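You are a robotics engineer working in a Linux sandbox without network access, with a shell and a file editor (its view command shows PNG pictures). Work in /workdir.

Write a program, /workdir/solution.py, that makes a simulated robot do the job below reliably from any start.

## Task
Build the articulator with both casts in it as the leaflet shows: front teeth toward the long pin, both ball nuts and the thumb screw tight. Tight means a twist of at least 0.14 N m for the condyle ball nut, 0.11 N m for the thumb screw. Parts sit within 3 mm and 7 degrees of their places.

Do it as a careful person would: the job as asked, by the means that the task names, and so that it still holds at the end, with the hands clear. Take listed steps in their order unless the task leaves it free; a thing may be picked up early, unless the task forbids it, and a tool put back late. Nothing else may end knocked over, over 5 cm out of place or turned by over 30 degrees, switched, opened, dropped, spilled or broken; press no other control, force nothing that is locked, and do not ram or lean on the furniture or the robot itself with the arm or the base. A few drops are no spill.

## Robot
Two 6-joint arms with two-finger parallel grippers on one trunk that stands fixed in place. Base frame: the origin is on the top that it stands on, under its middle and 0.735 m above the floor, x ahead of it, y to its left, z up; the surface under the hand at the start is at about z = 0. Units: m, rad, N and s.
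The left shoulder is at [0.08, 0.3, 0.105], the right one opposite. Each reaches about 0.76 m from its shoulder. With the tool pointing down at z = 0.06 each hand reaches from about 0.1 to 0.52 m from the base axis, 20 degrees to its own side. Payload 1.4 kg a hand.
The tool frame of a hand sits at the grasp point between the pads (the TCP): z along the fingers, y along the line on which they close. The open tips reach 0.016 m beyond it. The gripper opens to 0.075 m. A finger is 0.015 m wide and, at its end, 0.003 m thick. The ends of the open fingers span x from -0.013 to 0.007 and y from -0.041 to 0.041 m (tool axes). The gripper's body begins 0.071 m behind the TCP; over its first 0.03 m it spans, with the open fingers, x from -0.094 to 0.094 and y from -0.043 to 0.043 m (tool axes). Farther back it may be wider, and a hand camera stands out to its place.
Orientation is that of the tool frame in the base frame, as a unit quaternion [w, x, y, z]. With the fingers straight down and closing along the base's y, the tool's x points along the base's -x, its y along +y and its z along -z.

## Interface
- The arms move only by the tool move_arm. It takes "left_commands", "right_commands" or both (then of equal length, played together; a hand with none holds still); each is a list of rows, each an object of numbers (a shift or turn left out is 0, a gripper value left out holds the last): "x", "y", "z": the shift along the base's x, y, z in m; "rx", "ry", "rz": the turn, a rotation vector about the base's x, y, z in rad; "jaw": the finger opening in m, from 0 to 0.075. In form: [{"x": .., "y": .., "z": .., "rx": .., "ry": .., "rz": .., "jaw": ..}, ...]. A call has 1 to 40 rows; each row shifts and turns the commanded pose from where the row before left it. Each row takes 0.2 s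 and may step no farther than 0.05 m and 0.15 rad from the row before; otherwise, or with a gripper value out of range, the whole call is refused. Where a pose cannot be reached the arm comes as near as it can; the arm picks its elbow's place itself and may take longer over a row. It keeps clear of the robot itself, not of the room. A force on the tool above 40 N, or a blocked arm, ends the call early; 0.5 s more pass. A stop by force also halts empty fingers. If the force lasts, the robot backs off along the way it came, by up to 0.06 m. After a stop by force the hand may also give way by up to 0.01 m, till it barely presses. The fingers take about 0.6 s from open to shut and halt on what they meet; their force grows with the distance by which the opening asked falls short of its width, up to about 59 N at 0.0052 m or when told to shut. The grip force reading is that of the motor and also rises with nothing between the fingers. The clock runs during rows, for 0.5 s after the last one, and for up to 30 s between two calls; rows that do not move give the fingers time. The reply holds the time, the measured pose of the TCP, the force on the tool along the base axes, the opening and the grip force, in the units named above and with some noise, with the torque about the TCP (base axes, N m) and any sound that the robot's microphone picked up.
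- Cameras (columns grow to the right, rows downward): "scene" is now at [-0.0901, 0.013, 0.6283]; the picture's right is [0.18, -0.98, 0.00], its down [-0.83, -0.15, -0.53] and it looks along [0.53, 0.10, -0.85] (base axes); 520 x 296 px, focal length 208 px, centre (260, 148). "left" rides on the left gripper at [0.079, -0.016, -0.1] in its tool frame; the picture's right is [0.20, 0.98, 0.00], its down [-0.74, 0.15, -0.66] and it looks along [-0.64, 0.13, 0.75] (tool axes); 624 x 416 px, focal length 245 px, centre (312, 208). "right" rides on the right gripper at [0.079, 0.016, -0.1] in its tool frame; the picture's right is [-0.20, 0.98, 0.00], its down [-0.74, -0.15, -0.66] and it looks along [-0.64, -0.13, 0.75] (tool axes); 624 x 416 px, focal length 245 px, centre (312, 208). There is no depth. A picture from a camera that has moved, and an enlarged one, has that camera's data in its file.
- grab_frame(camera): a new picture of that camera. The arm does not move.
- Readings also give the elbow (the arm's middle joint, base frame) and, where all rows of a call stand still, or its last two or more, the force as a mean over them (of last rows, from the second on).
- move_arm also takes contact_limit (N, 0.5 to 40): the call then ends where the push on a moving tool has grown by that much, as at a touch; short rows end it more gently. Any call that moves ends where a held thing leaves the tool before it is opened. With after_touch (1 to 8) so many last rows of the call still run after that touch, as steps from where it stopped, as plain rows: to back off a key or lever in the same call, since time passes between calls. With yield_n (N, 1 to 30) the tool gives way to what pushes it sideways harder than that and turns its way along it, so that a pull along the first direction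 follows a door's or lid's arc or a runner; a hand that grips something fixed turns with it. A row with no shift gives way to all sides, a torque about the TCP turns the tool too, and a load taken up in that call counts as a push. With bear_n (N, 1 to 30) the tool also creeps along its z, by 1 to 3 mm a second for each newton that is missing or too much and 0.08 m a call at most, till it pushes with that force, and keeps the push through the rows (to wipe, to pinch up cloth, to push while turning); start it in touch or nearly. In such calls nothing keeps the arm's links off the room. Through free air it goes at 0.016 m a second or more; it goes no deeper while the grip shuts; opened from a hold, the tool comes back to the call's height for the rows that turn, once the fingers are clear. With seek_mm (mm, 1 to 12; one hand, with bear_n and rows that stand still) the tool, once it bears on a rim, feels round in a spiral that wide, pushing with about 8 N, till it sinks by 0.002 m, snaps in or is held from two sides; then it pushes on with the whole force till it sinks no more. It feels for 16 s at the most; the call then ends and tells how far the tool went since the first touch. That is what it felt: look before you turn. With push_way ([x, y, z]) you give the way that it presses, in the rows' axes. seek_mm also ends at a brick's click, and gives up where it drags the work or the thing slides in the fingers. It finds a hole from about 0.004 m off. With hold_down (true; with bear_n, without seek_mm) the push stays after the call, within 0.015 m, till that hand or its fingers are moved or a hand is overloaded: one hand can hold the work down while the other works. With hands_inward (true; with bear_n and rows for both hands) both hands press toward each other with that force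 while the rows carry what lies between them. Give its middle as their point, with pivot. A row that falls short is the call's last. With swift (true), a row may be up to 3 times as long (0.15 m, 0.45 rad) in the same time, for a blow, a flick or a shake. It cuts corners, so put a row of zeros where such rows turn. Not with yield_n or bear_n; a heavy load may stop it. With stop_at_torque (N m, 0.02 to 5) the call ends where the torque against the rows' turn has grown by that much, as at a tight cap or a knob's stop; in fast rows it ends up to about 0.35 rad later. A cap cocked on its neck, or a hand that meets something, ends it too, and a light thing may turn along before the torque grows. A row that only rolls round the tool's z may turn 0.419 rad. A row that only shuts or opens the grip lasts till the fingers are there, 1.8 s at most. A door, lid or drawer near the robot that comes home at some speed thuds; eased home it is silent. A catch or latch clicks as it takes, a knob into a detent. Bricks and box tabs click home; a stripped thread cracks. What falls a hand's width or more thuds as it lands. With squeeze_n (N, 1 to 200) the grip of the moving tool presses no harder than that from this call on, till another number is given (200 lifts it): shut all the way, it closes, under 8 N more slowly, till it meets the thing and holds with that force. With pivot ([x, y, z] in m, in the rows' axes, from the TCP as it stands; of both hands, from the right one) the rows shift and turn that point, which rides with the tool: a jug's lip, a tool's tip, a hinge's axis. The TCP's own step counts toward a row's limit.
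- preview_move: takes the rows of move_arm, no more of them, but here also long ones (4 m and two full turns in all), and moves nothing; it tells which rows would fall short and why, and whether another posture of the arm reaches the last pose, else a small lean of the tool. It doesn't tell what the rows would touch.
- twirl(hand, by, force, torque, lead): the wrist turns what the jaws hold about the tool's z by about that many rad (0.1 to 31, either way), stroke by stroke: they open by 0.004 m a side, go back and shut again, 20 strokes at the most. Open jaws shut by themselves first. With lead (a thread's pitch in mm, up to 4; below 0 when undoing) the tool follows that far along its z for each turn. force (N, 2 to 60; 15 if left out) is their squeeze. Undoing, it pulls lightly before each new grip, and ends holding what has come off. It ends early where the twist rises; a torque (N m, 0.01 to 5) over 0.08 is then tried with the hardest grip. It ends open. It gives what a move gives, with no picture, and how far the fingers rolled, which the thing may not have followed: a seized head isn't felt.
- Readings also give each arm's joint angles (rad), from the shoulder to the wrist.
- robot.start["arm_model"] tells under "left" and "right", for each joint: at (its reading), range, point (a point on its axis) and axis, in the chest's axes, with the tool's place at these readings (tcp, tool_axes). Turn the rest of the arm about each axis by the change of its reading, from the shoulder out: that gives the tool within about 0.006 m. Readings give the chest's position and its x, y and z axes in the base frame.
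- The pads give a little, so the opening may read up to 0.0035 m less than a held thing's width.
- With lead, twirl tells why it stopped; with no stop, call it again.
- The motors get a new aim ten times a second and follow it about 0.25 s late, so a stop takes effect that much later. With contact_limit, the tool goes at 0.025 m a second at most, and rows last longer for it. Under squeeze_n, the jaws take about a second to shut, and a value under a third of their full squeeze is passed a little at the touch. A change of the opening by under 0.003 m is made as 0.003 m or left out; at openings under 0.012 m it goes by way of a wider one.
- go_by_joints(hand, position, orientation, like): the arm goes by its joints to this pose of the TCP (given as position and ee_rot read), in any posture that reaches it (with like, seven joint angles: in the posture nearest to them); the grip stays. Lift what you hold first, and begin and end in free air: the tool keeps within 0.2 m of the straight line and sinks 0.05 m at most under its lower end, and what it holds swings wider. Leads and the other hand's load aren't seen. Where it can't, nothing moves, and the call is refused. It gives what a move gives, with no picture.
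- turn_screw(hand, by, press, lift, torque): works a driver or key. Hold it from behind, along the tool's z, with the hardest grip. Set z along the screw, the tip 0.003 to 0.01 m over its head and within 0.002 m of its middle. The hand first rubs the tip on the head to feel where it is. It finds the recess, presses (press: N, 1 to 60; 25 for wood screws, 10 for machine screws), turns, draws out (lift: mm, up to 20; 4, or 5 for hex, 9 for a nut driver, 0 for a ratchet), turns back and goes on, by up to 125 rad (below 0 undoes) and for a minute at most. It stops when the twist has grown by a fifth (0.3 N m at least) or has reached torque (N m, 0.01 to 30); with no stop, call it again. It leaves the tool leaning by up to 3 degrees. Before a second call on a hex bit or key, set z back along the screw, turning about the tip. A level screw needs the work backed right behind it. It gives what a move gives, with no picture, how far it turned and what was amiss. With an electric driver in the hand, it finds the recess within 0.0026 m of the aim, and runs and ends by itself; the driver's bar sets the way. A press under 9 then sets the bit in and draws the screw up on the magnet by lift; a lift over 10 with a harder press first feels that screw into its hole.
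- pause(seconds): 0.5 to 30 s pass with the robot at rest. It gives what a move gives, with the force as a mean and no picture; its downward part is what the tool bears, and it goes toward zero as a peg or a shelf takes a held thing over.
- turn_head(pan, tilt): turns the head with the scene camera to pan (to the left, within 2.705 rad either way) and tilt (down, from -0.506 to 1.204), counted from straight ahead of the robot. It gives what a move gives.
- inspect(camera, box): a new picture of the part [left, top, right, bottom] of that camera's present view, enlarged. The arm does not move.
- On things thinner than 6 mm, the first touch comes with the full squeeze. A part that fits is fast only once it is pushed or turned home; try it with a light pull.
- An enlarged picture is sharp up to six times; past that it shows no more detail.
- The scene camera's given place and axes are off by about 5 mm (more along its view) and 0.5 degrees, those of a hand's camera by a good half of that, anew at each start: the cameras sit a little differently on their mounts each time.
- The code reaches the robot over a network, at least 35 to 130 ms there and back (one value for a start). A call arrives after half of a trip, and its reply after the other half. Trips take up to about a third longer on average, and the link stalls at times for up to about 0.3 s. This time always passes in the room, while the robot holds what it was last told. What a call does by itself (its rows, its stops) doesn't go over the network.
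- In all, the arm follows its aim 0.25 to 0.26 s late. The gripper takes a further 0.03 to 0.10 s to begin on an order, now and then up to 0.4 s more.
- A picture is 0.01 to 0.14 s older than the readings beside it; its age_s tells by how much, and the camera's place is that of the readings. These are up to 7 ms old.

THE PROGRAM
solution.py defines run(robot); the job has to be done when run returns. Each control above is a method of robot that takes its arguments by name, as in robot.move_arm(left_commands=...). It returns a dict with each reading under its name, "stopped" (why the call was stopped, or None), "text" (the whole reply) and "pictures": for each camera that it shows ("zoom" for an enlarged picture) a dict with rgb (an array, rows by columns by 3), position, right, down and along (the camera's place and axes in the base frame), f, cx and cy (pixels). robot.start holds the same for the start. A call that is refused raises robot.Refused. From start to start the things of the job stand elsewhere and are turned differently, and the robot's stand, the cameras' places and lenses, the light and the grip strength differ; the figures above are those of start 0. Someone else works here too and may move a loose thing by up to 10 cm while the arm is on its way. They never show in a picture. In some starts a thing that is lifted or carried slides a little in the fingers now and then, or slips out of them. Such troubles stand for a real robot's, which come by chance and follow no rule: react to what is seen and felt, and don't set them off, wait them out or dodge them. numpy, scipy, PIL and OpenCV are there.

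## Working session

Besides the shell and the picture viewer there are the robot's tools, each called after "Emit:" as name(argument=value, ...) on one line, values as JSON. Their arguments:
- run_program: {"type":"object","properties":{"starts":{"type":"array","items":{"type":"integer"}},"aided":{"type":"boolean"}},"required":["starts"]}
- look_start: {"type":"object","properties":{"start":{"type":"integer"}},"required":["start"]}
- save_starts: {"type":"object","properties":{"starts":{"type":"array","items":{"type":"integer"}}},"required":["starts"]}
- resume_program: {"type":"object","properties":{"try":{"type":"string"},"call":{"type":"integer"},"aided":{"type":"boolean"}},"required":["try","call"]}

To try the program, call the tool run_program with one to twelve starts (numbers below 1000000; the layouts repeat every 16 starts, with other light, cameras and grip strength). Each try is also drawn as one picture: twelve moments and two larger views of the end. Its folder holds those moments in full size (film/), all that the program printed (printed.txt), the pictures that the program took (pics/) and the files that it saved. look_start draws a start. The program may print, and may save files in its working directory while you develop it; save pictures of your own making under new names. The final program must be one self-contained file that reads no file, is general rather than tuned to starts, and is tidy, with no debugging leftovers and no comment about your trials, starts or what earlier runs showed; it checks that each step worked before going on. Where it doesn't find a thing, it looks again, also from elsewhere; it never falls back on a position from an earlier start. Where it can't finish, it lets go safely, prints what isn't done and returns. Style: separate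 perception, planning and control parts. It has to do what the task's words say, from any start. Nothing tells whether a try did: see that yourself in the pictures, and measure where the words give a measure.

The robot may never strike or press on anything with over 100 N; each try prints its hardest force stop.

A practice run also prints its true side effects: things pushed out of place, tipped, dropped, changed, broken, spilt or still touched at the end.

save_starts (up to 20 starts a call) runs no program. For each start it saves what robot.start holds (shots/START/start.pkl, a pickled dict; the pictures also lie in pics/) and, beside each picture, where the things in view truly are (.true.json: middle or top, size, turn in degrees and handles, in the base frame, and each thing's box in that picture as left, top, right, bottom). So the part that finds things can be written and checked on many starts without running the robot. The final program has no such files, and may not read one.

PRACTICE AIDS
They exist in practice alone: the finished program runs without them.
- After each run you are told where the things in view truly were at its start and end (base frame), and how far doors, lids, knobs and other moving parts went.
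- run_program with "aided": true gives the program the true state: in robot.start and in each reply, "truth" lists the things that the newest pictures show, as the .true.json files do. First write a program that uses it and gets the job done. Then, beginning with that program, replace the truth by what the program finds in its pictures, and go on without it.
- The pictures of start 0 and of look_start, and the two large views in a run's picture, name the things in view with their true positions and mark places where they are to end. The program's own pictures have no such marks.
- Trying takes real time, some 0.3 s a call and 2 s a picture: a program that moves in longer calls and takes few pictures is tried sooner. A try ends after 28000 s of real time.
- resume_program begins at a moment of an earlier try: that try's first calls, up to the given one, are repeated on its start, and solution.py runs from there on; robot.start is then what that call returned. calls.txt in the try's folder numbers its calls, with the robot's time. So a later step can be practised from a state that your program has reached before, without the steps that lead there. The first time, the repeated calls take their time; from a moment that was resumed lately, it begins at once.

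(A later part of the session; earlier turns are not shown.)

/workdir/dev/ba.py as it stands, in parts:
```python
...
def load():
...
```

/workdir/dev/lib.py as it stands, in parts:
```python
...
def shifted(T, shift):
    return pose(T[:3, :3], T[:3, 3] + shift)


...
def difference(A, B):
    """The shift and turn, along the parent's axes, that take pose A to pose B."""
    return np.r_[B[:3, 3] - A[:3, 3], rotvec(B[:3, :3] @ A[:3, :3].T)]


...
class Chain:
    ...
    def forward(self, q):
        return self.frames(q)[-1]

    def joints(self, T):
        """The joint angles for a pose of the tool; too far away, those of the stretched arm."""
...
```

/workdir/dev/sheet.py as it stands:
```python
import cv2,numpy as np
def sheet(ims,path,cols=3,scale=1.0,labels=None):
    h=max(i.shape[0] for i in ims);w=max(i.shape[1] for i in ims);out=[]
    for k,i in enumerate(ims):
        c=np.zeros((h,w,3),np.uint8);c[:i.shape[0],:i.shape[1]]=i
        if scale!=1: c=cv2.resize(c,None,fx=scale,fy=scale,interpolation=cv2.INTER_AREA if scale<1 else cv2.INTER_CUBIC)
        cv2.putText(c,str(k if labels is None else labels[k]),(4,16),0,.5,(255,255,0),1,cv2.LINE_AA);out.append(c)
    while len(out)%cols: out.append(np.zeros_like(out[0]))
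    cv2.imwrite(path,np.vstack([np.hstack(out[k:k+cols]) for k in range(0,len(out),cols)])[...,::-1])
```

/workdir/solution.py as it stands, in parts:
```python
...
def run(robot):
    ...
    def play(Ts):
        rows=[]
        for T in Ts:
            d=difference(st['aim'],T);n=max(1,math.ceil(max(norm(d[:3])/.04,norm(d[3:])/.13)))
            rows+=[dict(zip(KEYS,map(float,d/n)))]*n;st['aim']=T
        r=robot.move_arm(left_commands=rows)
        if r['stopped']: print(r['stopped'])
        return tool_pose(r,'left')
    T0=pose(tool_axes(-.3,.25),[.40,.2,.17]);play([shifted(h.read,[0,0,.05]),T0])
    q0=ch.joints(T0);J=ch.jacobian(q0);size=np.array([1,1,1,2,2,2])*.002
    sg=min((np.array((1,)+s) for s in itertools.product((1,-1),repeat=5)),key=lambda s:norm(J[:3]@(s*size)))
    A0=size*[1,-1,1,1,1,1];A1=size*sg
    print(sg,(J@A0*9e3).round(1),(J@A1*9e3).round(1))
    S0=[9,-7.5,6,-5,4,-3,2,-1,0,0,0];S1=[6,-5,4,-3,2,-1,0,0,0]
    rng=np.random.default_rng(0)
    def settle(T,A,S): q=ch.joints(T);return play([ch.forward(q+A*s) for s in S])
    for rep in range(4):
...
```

Emit:
run_program(starts=[0,3,7])

```text
start 0: the program ran to its end; ended at 319 s after 157 calls; force stops 0; side effects: none; picture: runs/009_start0/film.png
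truly, at the start (base frame, m): pillar middle [0.317, 0.446, 0.038], turned -96.0 degrees; pillar middle [0.311, 0.391, 0.038], turned -96.0 degrees; cross bar middle [0.494, 0.353, 0.021], turned -96.0 degrees; incisal table middle [0.246, -0.17, 0.014], turned -96.0 degrees; lower mounting plate middle [0.305, 0.321, 0.015], turned -96.0 degrees; lower cast middle [0.383, 0.223, 0.025], turned -96.0 degrees; wax bite middle [0.473, 0.215, 0.014], turned -96.0 degrees; upper cast middle [0.288, 0.222, 0.029], turned -96.0 degrees; upper mounting plate middle [0.468, -0.087, 0.021], turned -96.0 degrees; upper arm middle [0.378, -0.239, 0.025], turned -96.0 degrees; incisal pin middle [0.236, -0.281, 0.064], turned -96.0 degrees; condyle ball nut middle [0.405, 0.422, 0.023], turned -96.0 degrees; condyle ball nut middle [0.4, 0.367, 0.023], turned -96.0 degrees; thumb screw middle [0.24, -0.23, 0.038], turned -96.0 degrees; articulator base middle [0.361, 0.074, 0.055], turned -96.0 degrees; articulator work board middle [0.366, 0.074, 0.019], turned -96.0 degrees
truly, at the end (base frame, m): pillar middle [0.317, 0.446, 0.038], turned -96.0 degrees; pillar middle [0.311, 0.391, 0.038], turned -96.0 degrees; cross bar middle [0.494, 0.353, 0.021], turned -96.0 degrees; incisal table middle [0.246, -0.17, 0.014], turned -96.0 degrees; lower mounting plate middle [0.305, 0.321, 0.015], turned -96.0 degrees; lower cast middle [0.383, 0.223, 0.025], turned -96.0 degrees; wax bite middle [0.473, 0.215, 0.014], turned -96.0 degrees; upper cast middle [0.288, 0.222, 0.029], turned -96.0 degrees; upper mounting plate middle [0.468, -0.087, 0.021], turned -96.0 degrees; upper arm middle [0.378, -0.239, 0.025], turned -96.0 degrees; incisal pin middle [0.236, -0.281, 0.064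], turned -96.0 degrees; condyle ball nut middle [0.405, 0.422, 0.023], turned -96.0 degrees; condyle ball nut middle [0.4, 0.367, 0.023], turned -96.0 degrees; thumb screw middle [0.24, -0.23, 0.038], turned -96.0 degrees; articulator base middle [0.361, 0.074, 0.055], turned -96.0 degrees; articulator work board middle [0.366, 0.074, 0.019], turned -96.0 degrees
[ 1 -1  1 -1 -1  1] [-9.8 14.1  0.7 35.1 27.3 61.8] [  3.7  -2.3   1.9 -52.1 -22.1  44. ]

start 3: the program ran to its end; ended at 317 s after 157 calls; force stops 0; side effects: none; picture: runs/009_start3/film.png
truly, at the start (base frame, m): pillar middle [0.18, 0.498, 0.038], turned -81.0 degrees; pillar middle [0.188, 0.443, 0.038], turned -81.0 degrees; cross bar middle [0.374, 0.451, 0.021], turned -81.0 degrees; incisal table middle [0.263, -0.117, 0.014], turned -81.0 degrees; lower mounting plate middle [0.199, 0.374, 0.015], turned -81.0 degrees; lower cast middle [0.299, 0.298, 0.025], turned -81.0 degrees; wax bite middle [0.388, 0.312, 0.014], turned -81.0 degrees; upper cast middle [0.207, 0.274, 0.029], turned -81.0 degrees; upper mounting plate middle [0.458, 0.019, 0.021], turned -81.0 degrees; upper arm middle [0.408, -0.15, 0.025], turned -81.0 degrees; incisal pin middle [0.28, -0.226, 0.064], turned -81.0 degrees; condyle ball nut middle [0.271, 0.496, 0.023], turned -81.0 degrees; condyle ball nut middle [0.279, 0.442, 0.023], turned -81.0 degrees; thumb screw middle [0.272, -0.176, 0.038], turned -81.0 degrees
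truly, at the end (base frame, m): pillar middle [0.18, 0.498, 0.038], turned -81.0 degrees; pillar middle [0.188, 0.443, 0.038], turned -81.0 degrees; cross bar middle [0.374, 0.451, 0.021], turned -81.0 degrees; incisal table middle [0.263, -0.117, 0.014], turned -81.0 degrees; lower mounting plate middle [0.199, 0.374, 0.015], turned -81.0 degrees; lower cast middle [0.299, 0.298, 0.025], turned -81.0 degrees; wax bite middle [0.388, 0.312, 0.014], turned -81.0 degrees; upper cast middle [0.207, 0.274, 0.029], turned -81.0 degrees; upper mounting plate middle [0.458, 0.019, 0.021], turned -81.0 degrees; upper arm middle [0.408, -0.15, 0.025], turned -81.0 degrees; incisal pin middle [0.28, -0.226, 0.064], turned -81.0 degrees; condyle ball nut middle [0.271, 0.496, 0.023], turned -81.0 degrees; condyle ball nut middle [0.279, 0.442, 0.023], turned -81.0 degrees; thumb screw middle [0.272, -0.176, 0.038], turned -81.0 degrees
[ 1 -1  1 -1 -1  1] [-9.8 14.1  0.7 35.1 27.3 61.8] [  3.7  -2.3   1.9 -52.1 -22.1  44. ]

start 7: the program ran to its end; ended at 316 s after 157 calls; force stops 0; side effects: none; picture: runs/009_start7/film.png
truly, at the start (base frame, m): pillar middle [0.348, 0.393, 0.038], turned -100.0 degrees; pillar middle [0.338, 0.339, 0.038], turned -100.0 degrees; cross bar middle [0.517, 0.288, 0.021], turned -100.0 degrees; incisal table middle [0.231, -0.216, 0.014], turned -100.0 degrees; lower mounting plate middle [0.326, 0.27, 0.015], turned -100.0 degrees; lower cast middle [0.397, 0.166, 0.025], turned -100.0 degrees; wax bite middle [0.486, 0.151, 0.014], turned -100.0 degrees; upper cast middle [0.302, 0.173, 0.029], turned -100.0 degrees; upper mounting plate middle [0.459, -0.149, 0.021], turned -100.0 degrees; upper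 arm middle [0.357, -0.294, 0.025], turned -100.0 degrees; incisal pin middle [0.213, -0.325, 0.064], turned -100.0 degrees; condyle ball nut middle [0.434, 0.363, 0.023], turned -100.0 degrees; condyle ball nut middle [0.424, 0.309, 0.023], turned -100.0 degrees; thumb screw middle [0.221, -0.275, 0.038], turned -100.0 degrees; articulator base middle [0.364, 0.02, 0.055], turned -100.0 degrees; articulator work board middle [0.368, 0.019, 0.019], turned -100.0 degrees
truly, at the end (base frame, m): pillar middle [0.348, 0.393, 0.038], turned -100.0 degrees; pillar middle [0.338, 0.339, 0.038], turned -100.0 degrees; cross bar middle [0.517, 0.288, 0.021], turned -100.0 degrees; incisal table middle [0.231, -0.216, 0.014], turned -100.0 degrees; lower mounting plate middle [0.326, 0.27, 0.015], turned -100.0 degrees; lower cast middle [0.397, 0.166, 0.025], turned -100.0 degrees; wax bite middle [0.486, 0.151, 0.014], turned -100.0 degrees; upper cast middle [0.302, 0.173, 0.029], turned -100.0 degrees; upper mounting plate middle [0.459, -0.149, 0.021], turned -100.0 degrees; upper arm middle [0.357, -0.294, 0.025], turned -100.0 degrees; incisal pin middle [0.213, -0.325, 0.064], turned -100.0 degrees; condyle ball nut middle [0.434, 0.363, 0.023], turned -100.0 degrees; condyle ball nut middle [0.424, 0.309, 0.023], turned -100.0 degrees; thumb screw middle [0.221, -0.275, 0.038], turned -100.0 degrees; articulator work board middle [0.368, 0.019, 0.019], turned -100.0 degrees; articulator base middle [0.364, 0.02, 0.055], turned -100.0 degrees
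[ 1 -1  1 -1 -1  1] [-9.8 14.1  0.7 35.1 27.3 61.8] [  3.7  -2.3   1.9 -52.1 -22.1  44. ]
```

```bash
cd /workdir/dev; cat > fr1.py <<'E'
from fitlib import *
np.set_printoptions(precision=2,suppress=True,linewidth=170)
U=np.array([1e3]*3+[57.3]*3)
for st in (0,3,7):
    ch,log=pickle.load(open(f'/workdir/runs/009_start{st}/log.pkl','rb'))
    M=[l for l in log if l[0]=='m'];E=np.array([difference(l[3],l[4])*U for l in M]);m=E[[l[1]==0 for l in M]].mean(0);print('start',st,'sag',m)
    for p in range(4):
        e=E[[l[1]==p for l in M]];print(' P',p,'mean',e.mean(0)-m,'sd',e.std(0))
    for d in range(4):
      for ps in((0,2),(1,3)):
        e=np.array([difference(l[4],l[5])*U+[0,0,5,0,0,0] for l in M if l[2]==d and l[1] in ps]);print(' D',d,ps,'mean',e.mean(0),'sd',e.std(0))
    if st==0:
      for l in log:
        if l[0]=='p': print('  pulse',l[1]*l[2]*1e3,(ch.joints(l[5])-ch.joints(l[4]))*1e3)
E
python3 fr1.py
```

```text
start 0 sag [-33.43 128.42 -32.09   6.03  18.06  25.14]
 P 0 mean [0. 0. 0. 0. 0. 0.] sd [8.29 9.45 2.63 1.17 0.72 2.42]
 P 1 mean [-2.47  2.59 -0.53  0.31  0.2   0.77] sd [5.51 6.99 1.58 0.81 0.44 1.59]
 P 2 mean [-4.04  4.18 -0.92  0.5   0.22  1.14] sd [3.92 5.43 1.17 0.64 0.41 1.23]
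 P 3 mean [-3.97  4.54 -1.32  0.58  0.35  1.16] sd [3.95 5.44 1.23 0.68 0.44 1.23]
 D 0 (0, 2) mean [-0.16 -0.09  1.01  0.02  0.14  0.03] sd [0.61 0.24 0.99 0.05 0.25 0.05]
 D 0 (1, 3) mean [-0.06 -0.06  1.31  0.01  0.09  0.  ] sd [0.57 0.22 1.41 0.04 0.16 0.06]
 D 1 (0, 2) mean [-0.05  0.11  1.02 -0.01  0.04  0.09] sd [0.84 0.48 0.74 0.04 0.2  0.14]
 D 1 (1, 3) mean [ 0.1  -0.    0.46  0.01 -0.06  0.01] sd [0.51 0.44 0.74 0.05 0.18 0.07]
 D 2 (0, 2) mean [ 0.06  0.42  0.34  0.09 -0.01  0.08] sd [0.58 0.5  0.77 0.19 0.11 0.2 ]
 D 2 (1, 3) mean [ 0.49 -0.1  -0.06  0.01  0.02 -0.01] sd [0.52 0.4  0.7  0.15 0.1  0.14]
 D 3 (0, 2) mean [0.05 0.14 0.04 0.   0.01 0.06] sd [0.47 0.43 0.49 0.13 0.11 0.19]
 D 3 (1, 3) mean [-0.11 -0.18  0.53 -0.01  0.06 -0.01] sd [0.48 0.41 1.05 0.21 0.12 0.11]
  pulse [ 2. -2.  2.  4.  4.  4.] [-1.37 -0.73  4.85  0.03 -0.14  1.58]
  pulse [ 4. -4.  4.  8.  8.  8.] [-1.25 -0.99  1.27 -0.02  5.76  3.54]
  pulse [ 6. -6.  6. 12. 12. 12.] [-0.62 -0.63  3.26  1.76  3.6   7.02]
  pulse [ 8. -8.  8. 16. 16. 16.] [1.28 1.14 0.04 0.91 5.89 3.11]
  pulse [-4.  4. -4. -8. -8. -8.] [-1.56 -1.22  1.69 -2.5   2.06 -2.44]
  pulse [ -6.   6.  -6. -12. -12. -12.] [-2.93 -0.62  0.36 -1.64 -0.07 -1.17]
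  pulse [ -8.   8.  -8. -16. -16. -16.] [-1.58 -0.14 -0.63 -3.38 -3.81 -4.82]
  pulse [ 2. -2.  2. -4. -4.  4.] [ 1.3   1.86 -2.24  2.34 -3.97  0.6 ]
  pulse [ 4. -4.  4. -8. -8.  8.] [ 0.6   0.34 -4.76  0.53 -0.15  3.19]
  pulse [  6.  -6.   6. -12. -12.  12.] [ 0.56 -0.05  0.45 -0.48 -7.92 -0.96]
  pulse [  8.  -8.   8. -16. -16.  16.] [  4.14  -2.56   3.11  -2.71 -11.88   1.13]
  pulse [-4.  4. -4.  8.  8. -8.] [-0.45  0.18 -0.41  0.19  4.06 -1.34]
  pulse [ -6.   6.  -6.  12.  12. -12.] [ 2.15 -1.27  8.24 -5.19  0.21 -2.04]
  pulse [ -8.   8.  -8.  16.  16. -16.] [-1.23 -3.08  5.41 -0.27  3.97 -0.45]
start 3 sag [-210.33  429.27  -30.51   -0.42   13.03   24.68]
 P 0 mean [0. 0. 0. 0. 0. 0.] sd [ 6.22  6.42 13.49  3.26  1.24  3.01]
 P 1 mean [ 2.19 -1.51 -2.64 -1.73 -0.5   1.55] sd [ 5.69  6.24 10.9   3.09  1.16  2.23]
 P 2 mean [ 4.13 -3.29 -8.14 -2.57 -0.85  2.23] sd [5.62 5.46 7.71 3.09 1.16 2.25]
 P 3 mean [ 4.72 -3.76 -8.53 -2.94 -0.96  2.49] sd [4.66 4.51 7.17 2.53 0.99 1.88]
 D 0 (0, 2) mean [ 0.25  0.54  0.86  0.    0.   -0.01] sd [0.56 0.44 0.76 0.12 0.08 0.07]
 D 0 (1, 3) mean [ 0.29  0.11  0.11 -0.07  0.05 -0.03] sd [0.31 0.34 0.7  0.1  0.06 0.08]
 D 1 (0, 2) mean [ 0.07  0.31  1.16 -0.03  0.03 -0.03] sd [0.46 0.53 0.8  0.13 0.07 0.1 ]
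 D 1 (1, 3) mean [ 0.25  0.47  1.09  0.   -0.03  0.02] sd [0.5  0.64 1.13 0.14 0.11 0.07]
 D 2 (0, 2) mean [ 0.36 -0.19  0.6  -0.07 -0.03 -0.  ] sd [0.53 0.87 0.72 0.14 0.09 0.15]
 D 2 (1, 3) mean [ 0.51  0.11 -0.61 -0.13 -0.01  0.07] sd [0.76 0.68 0.89 0.18 0.07 0.27]
 D 3 (0, 2) mean [-0.35 -0.57  0.04 -0.13 -0.01  0.1 ] sd [0.58 0.34 1.35 0.19 0.09 0.12]
 D 3 (1, 3) mean [-0.73 -0.08 -0.5   0.35  0.13 -0.09] sd [0.98 0.39 1.39 0.4  0.23 0.18]
start 7 sag [-25.51 124.38 -29.72   5.46  16.86  24.18]
 P 0 mean [0. 0. 0. 0. 0. 0.] sd [ 9.14 12.09  2.77  1.48  0.88  3.  ]
 P 1 mean [-2.9   3.85 -0.76  0.53  0.25  1.08] sd [ 8.82 12.4   2.16  1.54  0.87  2.97]
 P 2 mean [-4.62  5.63 -1.32  0.73  0.34  1.46] sd [ 7.24 10.33  1.16  1.26  0.75  2.5 ]
 P 3 mean [-4.43  6.   -1.12  0.73  0.38  1.43] sd [ 7.07 10.23  1.82  1.24  0.79  2.46]
 D 0 (0, 2) mean [ 0.1   0.05  0.77 -0.    0.06 -0.01] sd [0.66 0.21 0.75 0.01 0.16 0.07]
 D 0 (1, 3) mean [0.38 0.16 1.   0.   0.03 0.03] sd [0.58 0.13 0.94 0.01 0.15 0.05]
 D 1 (0, 2) mean [0.04 0.09 0.62 0.   0.06 0.06] sd [0.77 0.52 0.76 0.01 0.1  0.14]
 D 1 (1, 3) mean [ 0.2   0.06  0.94 -0.01 -0.07  0.03] sd [0.57 0.18 0.63 0.09 0.1  0.05]
 D 2 (0, 2) mean [ 0.09  0.3  -0.14  0.01  0.1   0.03] sd [0.41 0.55 0.7  0.13 0.19 0.13]
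 D 2 (1, 3) mean [-0.18 -0.1  -0.24  0.    0.2  -0.05] sd [0.55 0.32 0.77 0.13 0.14 0.1 ]
 D 3 (0, 2) mean [-0.25  0.77  0.69  0.1   0.02  0.05] sd [0.68 0.71 1.09 0.18 0.19 0.14]
 D 3 (1, 3) mean [-0.19  0.11  0.46  0.07  0.18 -0.04] sd [0.34 0.3  0.43 0.1  0.1  0.16]
```

```bash
cd /workdir/dev; head -c 1800 ../runs/009_start3/calls.txt; python3 - <<'E'
from fitlib import *
np.set_printoptions(precision=3,suppress=True,linewidth=170)
for st in (0,3):
    ch,log=pickle.load(open(f'/workdir/runs/009_start{st}/log.pkl','rb'))
    s=pickle.load(open(f'/workdir/shots/{st}/start.pkl','rb'));print(s['left_position'],ch.foot,s['arm_model']['left']['point'][0])
    for l in log[:3]+log[10:60:10]: print(l[3][:3,3],l[4][:3,3],ch.joints(l[3]),ch.joints(l[4]))
E
```

```text
1 1.0 s move_arm
2 4.0 s move_arm
3 5.3 s move_arm
4 6.3 s move_arm
5 7.5 s move_arm
6 10.8 s move_arm
7 12.8 s move_arm
8 15.9 s move_arm
9 17.9 s move_arm
10 18.8 s move_arm
11 20.0 s move_arm
12 20.8 s move_arm
13 22.1 s move_arm
14 22.9 s move_arm
15 25.0 s move_arm
16 26.2 s move_arm
17 28.3 s move_arm
18 30.7 s move_arm
19 32.0 s move_arm
20 34.4 s move_arm
21 35.7 s move_arm
22 38.1 s move_arm
23 40.1 s move_arm
24 42.6 s move_arm
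25 44.6 s move_arm
26 45.5 s move_arm
27 46.7 s move_arm
28 49.2 s move_arm
29 50.4 s move_arm
30 52.8 s move_arm
31 54.9 s move_arm
32 57.3 s move_arm
33 59.4 s move_arm
34 62.4 s move_arm
35 63.6 s move_arm
36 66.7 s move_arm
37 67.9 s move_arm
38 71.0 s move_arm
39 73.0 s move_arm
40 76.1 s move_arm
41 78.2 s move_arm
42 81.2 s move_arm
43 82.4 s move_arm
44 83.3 s move_arm
45 84.5 s move_arm
46 85.4 s move_arm
47 87.5 s move_arm
48 88.3 s move_arm
49 90.4 s move_arm
50 92.8 s move_arm
51 94.1 s move_arm
52 96.5 s move_arm
53 97.8 s move_arm
54 100.2 s move_arm
55 102.2 s move_arm
56 104.7 s move_arm
57 106.7 s move_arm
58 109.1 s move_arm
59 110.4 s move_arm
60 112.8 s move_arm
61 114.0 s move_arm
62 116.5 s move_arm
63 118.6 s move_arm
64 121.0 s move_arm
65 123.1 s move_arm
66 126.1 s move_arm
67 127.4 s move_arm
68 130.4 s move_arm
69 131.7 s move_arm
70 134.7 s move_arm
71 136.7 s move_arm
72 139.8 s move_arm
73 141.9 s move_arm
74 144.9 s move_arm
75 146.2 s move_arm
76 149.2 s move_arm
77 150.4 s move_arm
78 151.3 s move_arm
79 153.3 s move_arm
80 156.3 s move_arm
81 158.4 s move_arm
82 160.8 s move_arm
83 162.1 s move_arm
84 164.5 s move_arm
85 165.8 s move_arm
86 168.2 s move_arm
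87 170.2 s move_arm
88 172.7 s move_arm
89 174.7 s move_arm
90 177.1 s move_arm
91 178.4 s move_arm
92 180.8 s move_arm
93 182.2 s move_arm
94 184.[0.392, 0.2968, 0.1181] [0.06  0.3   0.105] [0.06, 0.3, -0.0409]
[0.401 0.198 0.17 ] [0.389 0.302 0.146] [-0.29   0.281  1.308  1.303 -0.002 -0.01 ] [0.004 0.44  1.208 1.53  0.012 0.022]
[0.396 0.203 0.177] [0.379 0.316 0.146] [-0.282  0.262  1.303  1.326 -0.004 -0.017] [0.034 0.412 1.251 1.528 0.036 0.031]
[0.401 0.202 0.174] [0.373 0.324 0.144] [-0.28   0.279  1.293  1.319 -0.005 -0.019] [0.054 0.406 1.27  1.534 0.058 0.06 ]
[0.402 0.199 0.171] [0.366 0.329 0.138] [-0.287  0.282  1.303  1.307 -0.003 -0.012] [0.064 0.385 1.328 1.508 0.077 0.08 ]
[0.399 0.198 0.171] [0.364 0.327 0.138] [-0.293  0.274  1.314  1.303 -0.002 -0.007] [0.06  0.373 1.346 1.501 0.075 0.085]
[0.403 0.204 0.17 ] [0.367 0.333 0.138] [-0.273  0.283  1.305  1.303 -0.007 -0.026] [0.075 0.393 1.319 1.51  0.078 0.068]
[0.399 0.199 0.178] [0.363 0.33  0.146] [-0.289  0.277  1.282  1.332 -0.003 -0.011] [0.066 0.37  1.315 1.531 0.078 0.079]
[0.396 0.199 0.171] [0.352 0.341 0.135] [-0.292  0.26   1.333  1.298 -0.002 -0.008] [0.094 0.348 1.397 1.495 0.108 0.1  ]
[0.189, 0.6272, 0.1167] [0.06  0.3   0.105] [0.06, 0.3, -0.0409]
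[0.401 0.198 0.17 ] [0.19  0.624 0.162] [-0.29   0.28   1.31   1.301 -0.002 -0.01 ] [ 1.075  0.383  1.221  1.526  0.007 -1.073]
[0.396 0.203 0.177] [0.176 0.641 0.169] [-0.282  0.262  1.305  1.325 -0.004 -0.017] [ 1.117  0.404  1.166  1.53   0.042 -1.064]
[0.401 0.202 0.174] [0.179 0.642 0.164] [-0.28   0.279  1.295  1.317 -0.005 -0.019] [ 1.108  0.416  1.169  1.519  0.048 -1.043]
[0.402 0.199 0.171] [0.186 0.634 0.145] [-0.287  0.282  1.305  1.305 -0.003 -0.012] [ 1.107  0.42   1.232  1.479 -0.001 -0.995]
[0.399 0.198 0.171] [0.187 0.63  0.143] [-0.293  0.274  1.317  1.301 -0.002 -0.007] [ 1.113  0.425  1.233  1.488 -0.025 -0.979]
[0.403 0.204 0.17 ] [0.197 0.629 0.132] [-0.273  0.283  1.307  1.301 -0.007 -0.026] [ 1.109  0.464  1.22   1.484 -0.069 -0.935]
[0.399 0.199 0.178] [0.196 0.622 0.135] [-0.289  0.277  1.284  1.331 -0.003 -0.011] [ 1.115  0.446  1.234  1.497 -0.09  -0.92 ]
[0.396 0.199 0.171] [0.193 0.621 0.128] [-0.292  0.26   1.335  1.297 -0.002 -0.008] [ 1.119  0.433  1.28   1.463 -0.089 -0.926]
```

View /workdir/runs/009_start3/film.png

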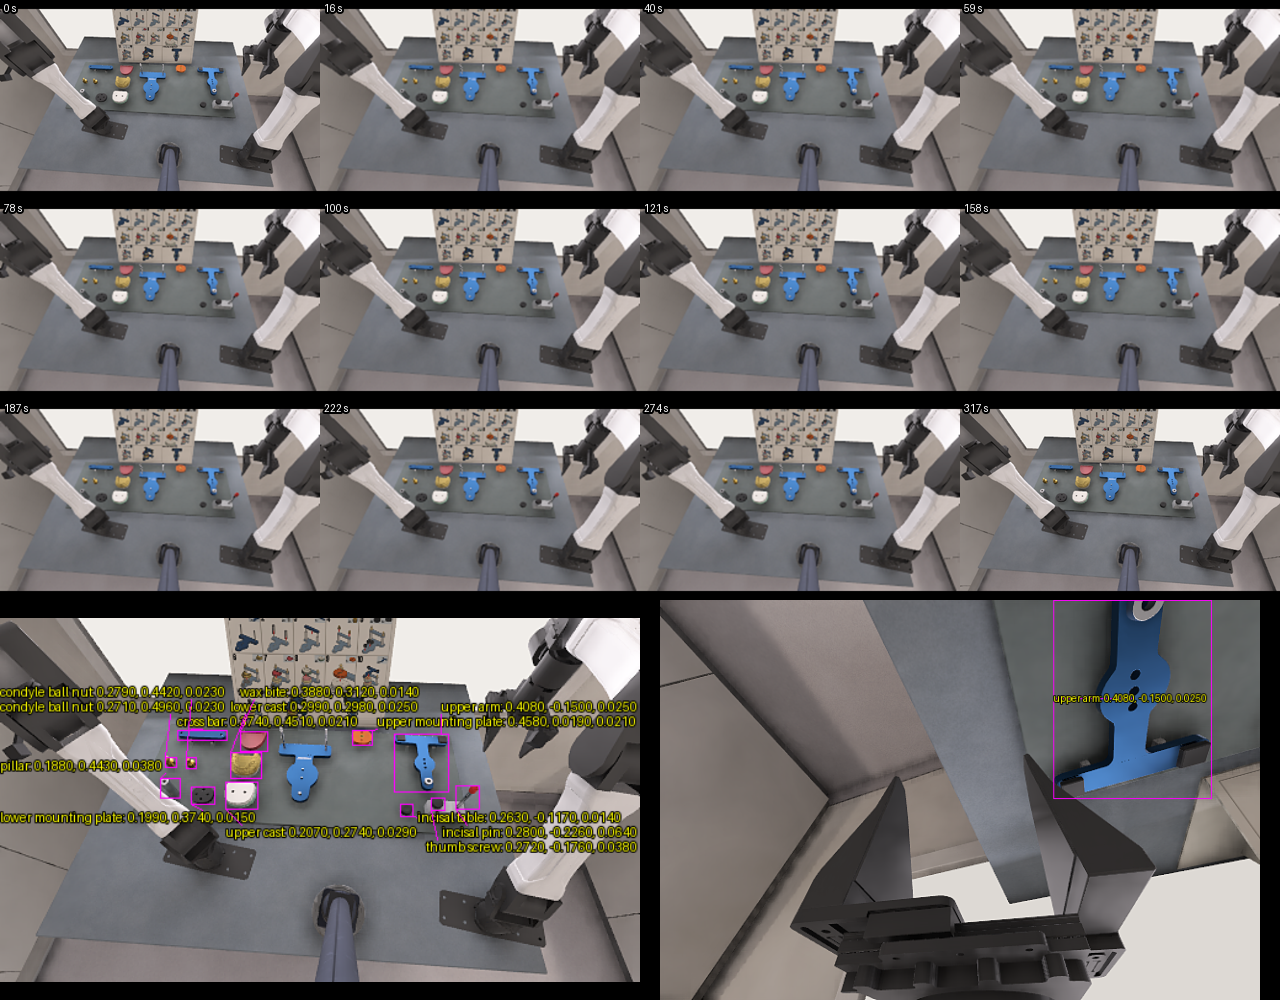

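```bash
cd /workdir; python3 - <<'E'
s=open('solution.py').read()
s=s.replace("play([shifted(h.read,[0,0,.05]),T0])","qs=ch.joints(h.read);qe=ch.joints(T0);up=np.array([0,-.15,0,-.05,0,0]);R=play([ch.forward(qs+up*k/3) for k in(1,2,3)]+[ch.forward(qs+up+(qe-qs-up)*k/14) for k in range(1,15)]);print(difference(T0,R).round(3))")
s=s.replace("        if r['stopped']: print(r['stopped'])","        if r['stopped'] or not log and len(rows)>14: print(r['stopped'],r['text'][:300])")
open('solution.py','w').write(s)
E
```

```text
(no output)
```

Emit:
run_program(starts=[0,7])

```text
start 0: the program ran to its end; ended at 332 s after 157 calls; force stops 0; side effects: none; picture: runs/010_start0/film.png
truly, at the start (base frame, m): pillar middle [0.317, 0.446, 0.038], turned -96.0 degrees; pillar middle [0.311, 0.391, 0.038], turned -96.0 degrees; cross bar middle [0.494, 0.353, 0.021], turned -96.0 degrees; incisal table middle [0.246, -0.17, 0.014], turned -96.0 degrees; lower mounting plate middle [0.305, 0.321, 0.015], turned -96.0 degrees; lower cast middle [0.383, 0.223, 0.025], turned -96.0 degrees; wax bite middle [0.473, 0.215, 0.014], turned -96.0 degrees; upper cast middle [0.288, 0.222, 0.029], turned -96.0 degrees; upper mounting plate middle [0.468, -0.087, 0.021], turned -96.0 degrees; upper arm middle [0.378, -0.239, 0.025], turned -96.0 degrees; incisal pin middle [0.236, -0.281, 0.064], turned -96.0 degrees; condyle ball nut middle [0.405, 0.422, 0.023], turned -96.0 degrees; condyle ball nut middle [0.4, 0.367, 0.023], turned -96.0 degrees; thumb screw middle [0.24, -0.23, 0.038], turned -96.0 degrees; articulator base middle [0.361, 0.074, 0.055], turned -96.0 degrees; articulator work board middle [0.366, 0.074, 0.019], turned -96.0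 degrees
truly, at the end (base frame, m): pillar middle [0.317, 0.446, 0.038], turned -96.0 degrees; pillar middle [0.311, 0.391, 0.038], turned -96.0 degrees; cross bar middle [0.494, 0.353, 0.021], turned -96.0 degrees; incisal table middle [0.246, -0.17, 0.014], turned -96.0 degrees; lower mounting plate middle [0.305, 0.321, 0.015], turned -96.0 degrees; lower cast middle [0.383, 0.223, 0.025], turned -96.0 degrees; wax bite middle [0.473, 0.215, 0.014], turned -96.0 degrees; upper cast middle [0.288, 0.222, 0.029], turned -96.0 degrees; upper mounting plate middle [0.468, -0.087, 0.021], turned -96.0 degrees; upper arm middle [0.378, -0.239, 0.025], turned -96.0 degrees; incisal pin middle [0.236, -0.281, 0.064], turned -96.0 degrees; condyle ball nut middle [0.405, 0.422, 0.023], turned -96.0 degrees; condyle ball nut middle [0.4, 0.367, 0.023], turned -96.0 degrees; thumb screw middle [0.24, -0.23, 0.038], turned -96.0 degrees; articulator base middle [0.361, 0.074, 0.055], turned -96.0 degrees; articulator work board middle [0.366, 0.074, 0.019], turned -96.0 degrees
None clock: 4.1
left_position: [0.4004, 0.2016, 0.1691]
left_ee_rot: [0.12, 0.145, 0.982, -0.019]
left_ft_force: [1.7, 0.1, 0.2]
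left_ft_torque: [-0.04, 0.04, -0.03]
left_grip_width: 0.075
left_grip_force: 0.0
left_joint angles: [0.281, 0.279, 0.0, 1.316, 1.304, 1.566, -0.012]
left_elbow: [0.149, 0.2739,
[ 0.     0.002 -0.001 -0.001  0.007  0.006]
[ 1 -1  1 -1 -1  1] [-9.8 14.1  0.7 35.1 27.3 61.8] [  3.7  -2.3   1.9 -52.1 -22.1  44. ]

start 7: the program ran to its end; ended at 330 s after 157 calls; force stops 0; side effects: none; picture: runs/010_start7/film.png
truly, at the start (base frame, m): pillar middle [0.348, 0.393, 0.038], turned -100.0 degrees; pillar middle [0.338, 0.339, 0.038], turned -100.0 degrees; cross bar middle [0.517, 0.288, 0.021], turned -100.0 degrees; incisal table middle [0.231, -0.216, 0.014], turned -100.0 degrees; lower mounting plate middle [0.326, 0.27, 0.015], turned -100.0 degrees; lower cast middle [0.397, 0.166, 0.025], turned -100.0 degrees; wax bite middle [0.486, 0.151, 0.014], turned -100.0 degrees; upper cast middle [0.302, 0.173, 0.029], turned -100.0 degrees; upper mounting plate middle [0.459, -0.149, 0.021], turned -100.0 degrees; upper arm middle [0.357, -0.294, 0.025], turned -100.0 degrees; incisal pin middle [0.213, -0.325, 0.064], turned -100.0 degrees; condyle ball nut middle [0.434, 0.363, 0.023], turned -100.0 degrees; condyle ball nut middle [0.424, 0.309, 0.023], turned -100.0 degrees; thumb screw middle [0.221, -0.275, 0.038], turned -100.0 degrees; articulator base middle [0.364, 0.02, 0.055], turned -100.0 degrees; articulator work board middle [0.368, 0.019, 0.019], turned -100.0 degrees
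truly, at the end (base frame, m): pillar middle [0.348, 0.393, 0.038], turned -100.0 degrees; pillar middle [0.338, 0.339, 0.038], turned -100.0 degrees; cross bar middle [0.517, 0.288, 0.021], turned -100.0 degrees; incisal table middle [0.231, -0.216, 0.014], turned -100.0 degrees; lower mounting plate middle [0.326, 0.27, 0.015], turned -100.0 degrees; lower cast middle [0.397, 0.166, 0.025], turned -100.0 degrees; wax bite middle [0.486, 0.151, 0.014], turned -100.0 degrees; upper cast middle [0.302, 0.173, 0.029], turned -100.0 degrees; upper mounting plate middle [0.459, -0.149, 0.021], turned -100.0 degrees; upper arm middle [0.357, -0.294, 0.025], turned -100.0 degrees; incisal pin middle [0.213, -0.325, 0.064], turned -100.0 degrees; condyle ball nut middle [0.434, 0.363, 0.023], turned -100.0 degrees; condyle ball nut middle [0.424, 0.309, 0.023], turned -100.0 degrees; thumb screw middle [0.221, -0.275, 0.038], turned -100.0 degrees; articulator base middle [0.364, 0.02, 0.055], turned -100.0 degrees; articulator work board middle [0.368, 0.019, 0.019], turned -100.0 degrees
None clock: 3.9
left_position: [0.4, 0.1999, 0.1685]
left_ee_rot: [0.121, 0.147, 0.982, -0.018]
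left_ft_force: [-1.3, -0.2, -1.8]
left_ft_torque: [-0.02, 0.01, 0.0]
left_grip_width: 0.075
left_grip_force: 0.0
left_joint angles: [0.286, 0.278, 0.0, 1.321, 1.299, 1.567, -0.01]
left_elbow: [0.148, 0.2739, 0
[ 0.    -0.    -0.002  0.002  0.005  0.003]
[ 1 -1  1 -1 -1  1] [-9.8 14.1  0.7 35.1 27.3 61.8] [  3.7  -2.3   1.9 -52.1 -22.1  44. ]
```

```bash
cd /workdir/dev; sed -i 's/009_/010_/; s/for st in (0,3,7)/for st in (0,7)/' fr1.py; python3 fr1.py
```

```text
start 0 sag [-0.36  0.04 -0.03  0.04  0.07 -0.13]
 P 0 mean [0. 0. 0. 0. 0. 0.] sd [0.49 0.52 0.47 0.13 0.08 0.13]
 P 1 mean [ 0.21 -0.06  0.14  0.03 -0.05 -0.05] sd [0.43 0.49 0.64 0.09 0.13 0.14]
 P 2 mean [ 0.08 -0.06  0.28 -0.01 -0.09 -0.04] sd [0.41 0.63 0.85 0.08 0.13 0.17]
 P 3 mean [ 0.19  0.06  0.15 -0.02 -0.01 -0.08] sd [0.44 0.37 0.58 0.08 0.13 0.15]
 D 0 (0, 2) mean [ 0.24 -0.38  0.29  0.02  0.11 -0.04] sd [0.44 0.5  0.64 0.06 0.11 0.06]
 D 0 (1, 3) mean [ 0.1  -0.18  0.31  0.04  0.12 -0.01] sd [0.53 0.37 0.42 0.07 0.09 0.04]
 D 1 (0, 2) mean [ 0.14 -0.2   0.07  0.01  0.13 -0.  ] sd [0.36 0.44 0.79 0.14 0.1  0.08]
 D 1 (1, 3) mean [ 0.06  0.07 -0.49  0.02  0.05  0.04] sd [0.59 0.39 0.87 0.11 0.25 0.06]
 D 2 (0, 2) mean [0.   0.24 0.06 0.09 0.   0.01] sd [0.63 0.51 0.61 0.15 0.17 0.15]
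 D 2 (1, 3) mean [ 0.5  -0.06 -0.12  0.04 -0.02  0.  ] sd [0.43 0.63 0.77 0.14 0.19 0.17]
 D 3 (0, 2) mean [ 0.44  0.05  0.21  0.04 -0.06 -0.02] sd [0.56 0.57 0.7  0.12 0.13 0.15]
 D 3 (1, 3) mean [ 0.05 -0.14 -0.19  0.02  0.02  0.01] sd [0.6  0.55 0.96 0.09 0.24 0.17]
  pulse [ 2. -2.  2.  4.  4.  4.] [-1.63 -0.46  5.04 -4.39  2.6   3.29]
  pulse [ 4. -4.  4.  8.  8.  8.] [-0.01 -2.63  3.64  1.45  3.91  1.51]
  pulse [ 6. -6.  6. 12. 12. 12.] [-2.39 -0.06  0.47  5.89  4.45  7.81]
  pulse [ 8. -8.  8. 16. 16. 16.] [ 4.27  2.62 -3.96  3.84  4.13  7.47]
  pulse [-4.  4. -4. -8. -8. -8.] [ 2.37  2.14 -3.13  0.16 -6.24  0.4 ]
  pulse [ -6.   6.  -6. -12. -12. -12.] [-2.99 -0.39  4.46 -8.53 -0.76  2.79]
  pulse [ -8.   8.  -8. -16. -16. -16.] [ 3.19  1.48 -0.5  -3.77 -6.18 -0.41]
  pulse [ 2. -2.  2. -4. -4.  4.] [ 0.67 -2.99  7.29 -6.66 -1.14  5.45]
  pulse [ 4. -4.  4. -8. -8.  8.] [ 0.64  2.06 -6.73  4.64  0.09  1.34]
  pulse [  6.  -6.   6. -12. -12.  12.] [ 0.67 -0.26  0.48  3.82  0.08  5.59]
  pulse [  8.  -8.   8. -16. -16.  16.] [-1.09 -0.93 -0.66 -0.83 -0.45  9.12]
  pulse [-4.  4. -4.  8.  8. -8.] [-0.52  1.07 -2.34  3.5   1.83  0.29]
  pulse [ -6.   6.  -6.  12.  12. -12.] [ 1.31 -0.03  0.06 -0.2  -2.77 -4.95]
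  pulse [ -8.   8.  -8.  16.  16. -16.] [ 0.31 -0.59 -0.76  6.25  5.82  3.26]
start 7 sag [-0.01 -0.41  0.21  0.05  0.02 -0.08]
 P 0 mean [0. 0. 0. 0. 0. 0.] sd [0.47 0.44 0.79 0.11 0.11 0.17]
 P 1 mean [ 0.03  0.05  0.03 -0.02  0.01 -0.03] sd [0.52 0.32 0.7  0.11 0.13 0.21]
 P 2 mean [ 0.09 -0.06  0.36 -0.03 -0.07 -0.06] sd [0.49 0.29 0.79 0.1  0.12 0.17]
 P 3 mean [-0.    0.19  0.44 -0.04 -0.03 -0.11] sd [0.41 0.46 0.78 0.09 0.18 0.17]
 D 0 (0, 2) mean [ 0.41 -0.04 -0.34  0.05  0.14  0.02] sd [0.36 0.17 0.44 0.06 0.12 0.07]
 D 0 (1, 3) mean [ 0.56 -0.11  0.16  0.02  0.13  0.  ] sd [0.4  0.2  0.87 0.09 0.14 0.07]
 D 1 (0, 2) mean [ 0.13  0.11 -0.19  0.07  0.15  0.  ] sd [0.63 0.53 0.41 0.05 0.22 0.11]
 D 1 (1, 3) mean [ 0.66 -0.4   0.41 -0.   -0.06  0.06] sd [0.34 0.29 1.05 0.03 0.13 0.16]
 D 2 (0, 2) mean [ 0.49 -0.22 -0.11 -0.01 -0.11 -0.04] sd [0.59 0.37 0.74 0.13 0.15 0.1 ]
 D 2 (1, 3) mean [ 0.   -0.01 -0.39  0.11  0.07  0.04] sd [0.52 0.38 0.78 0.08 0.27 0.11]
 D 3 (0, 2) mean [ 0.57  0.44  0.34  0.02 -0.06 -0.03] sd [0.91 0.32 0.95 0.1  0.16 0.15]
 D 3 (1, 3) mean [ 0.35  0.14 -0.15  0.06  0.05  0.02] sd [0.48 0.34 0.68 0.15 0.22 0.13]
```

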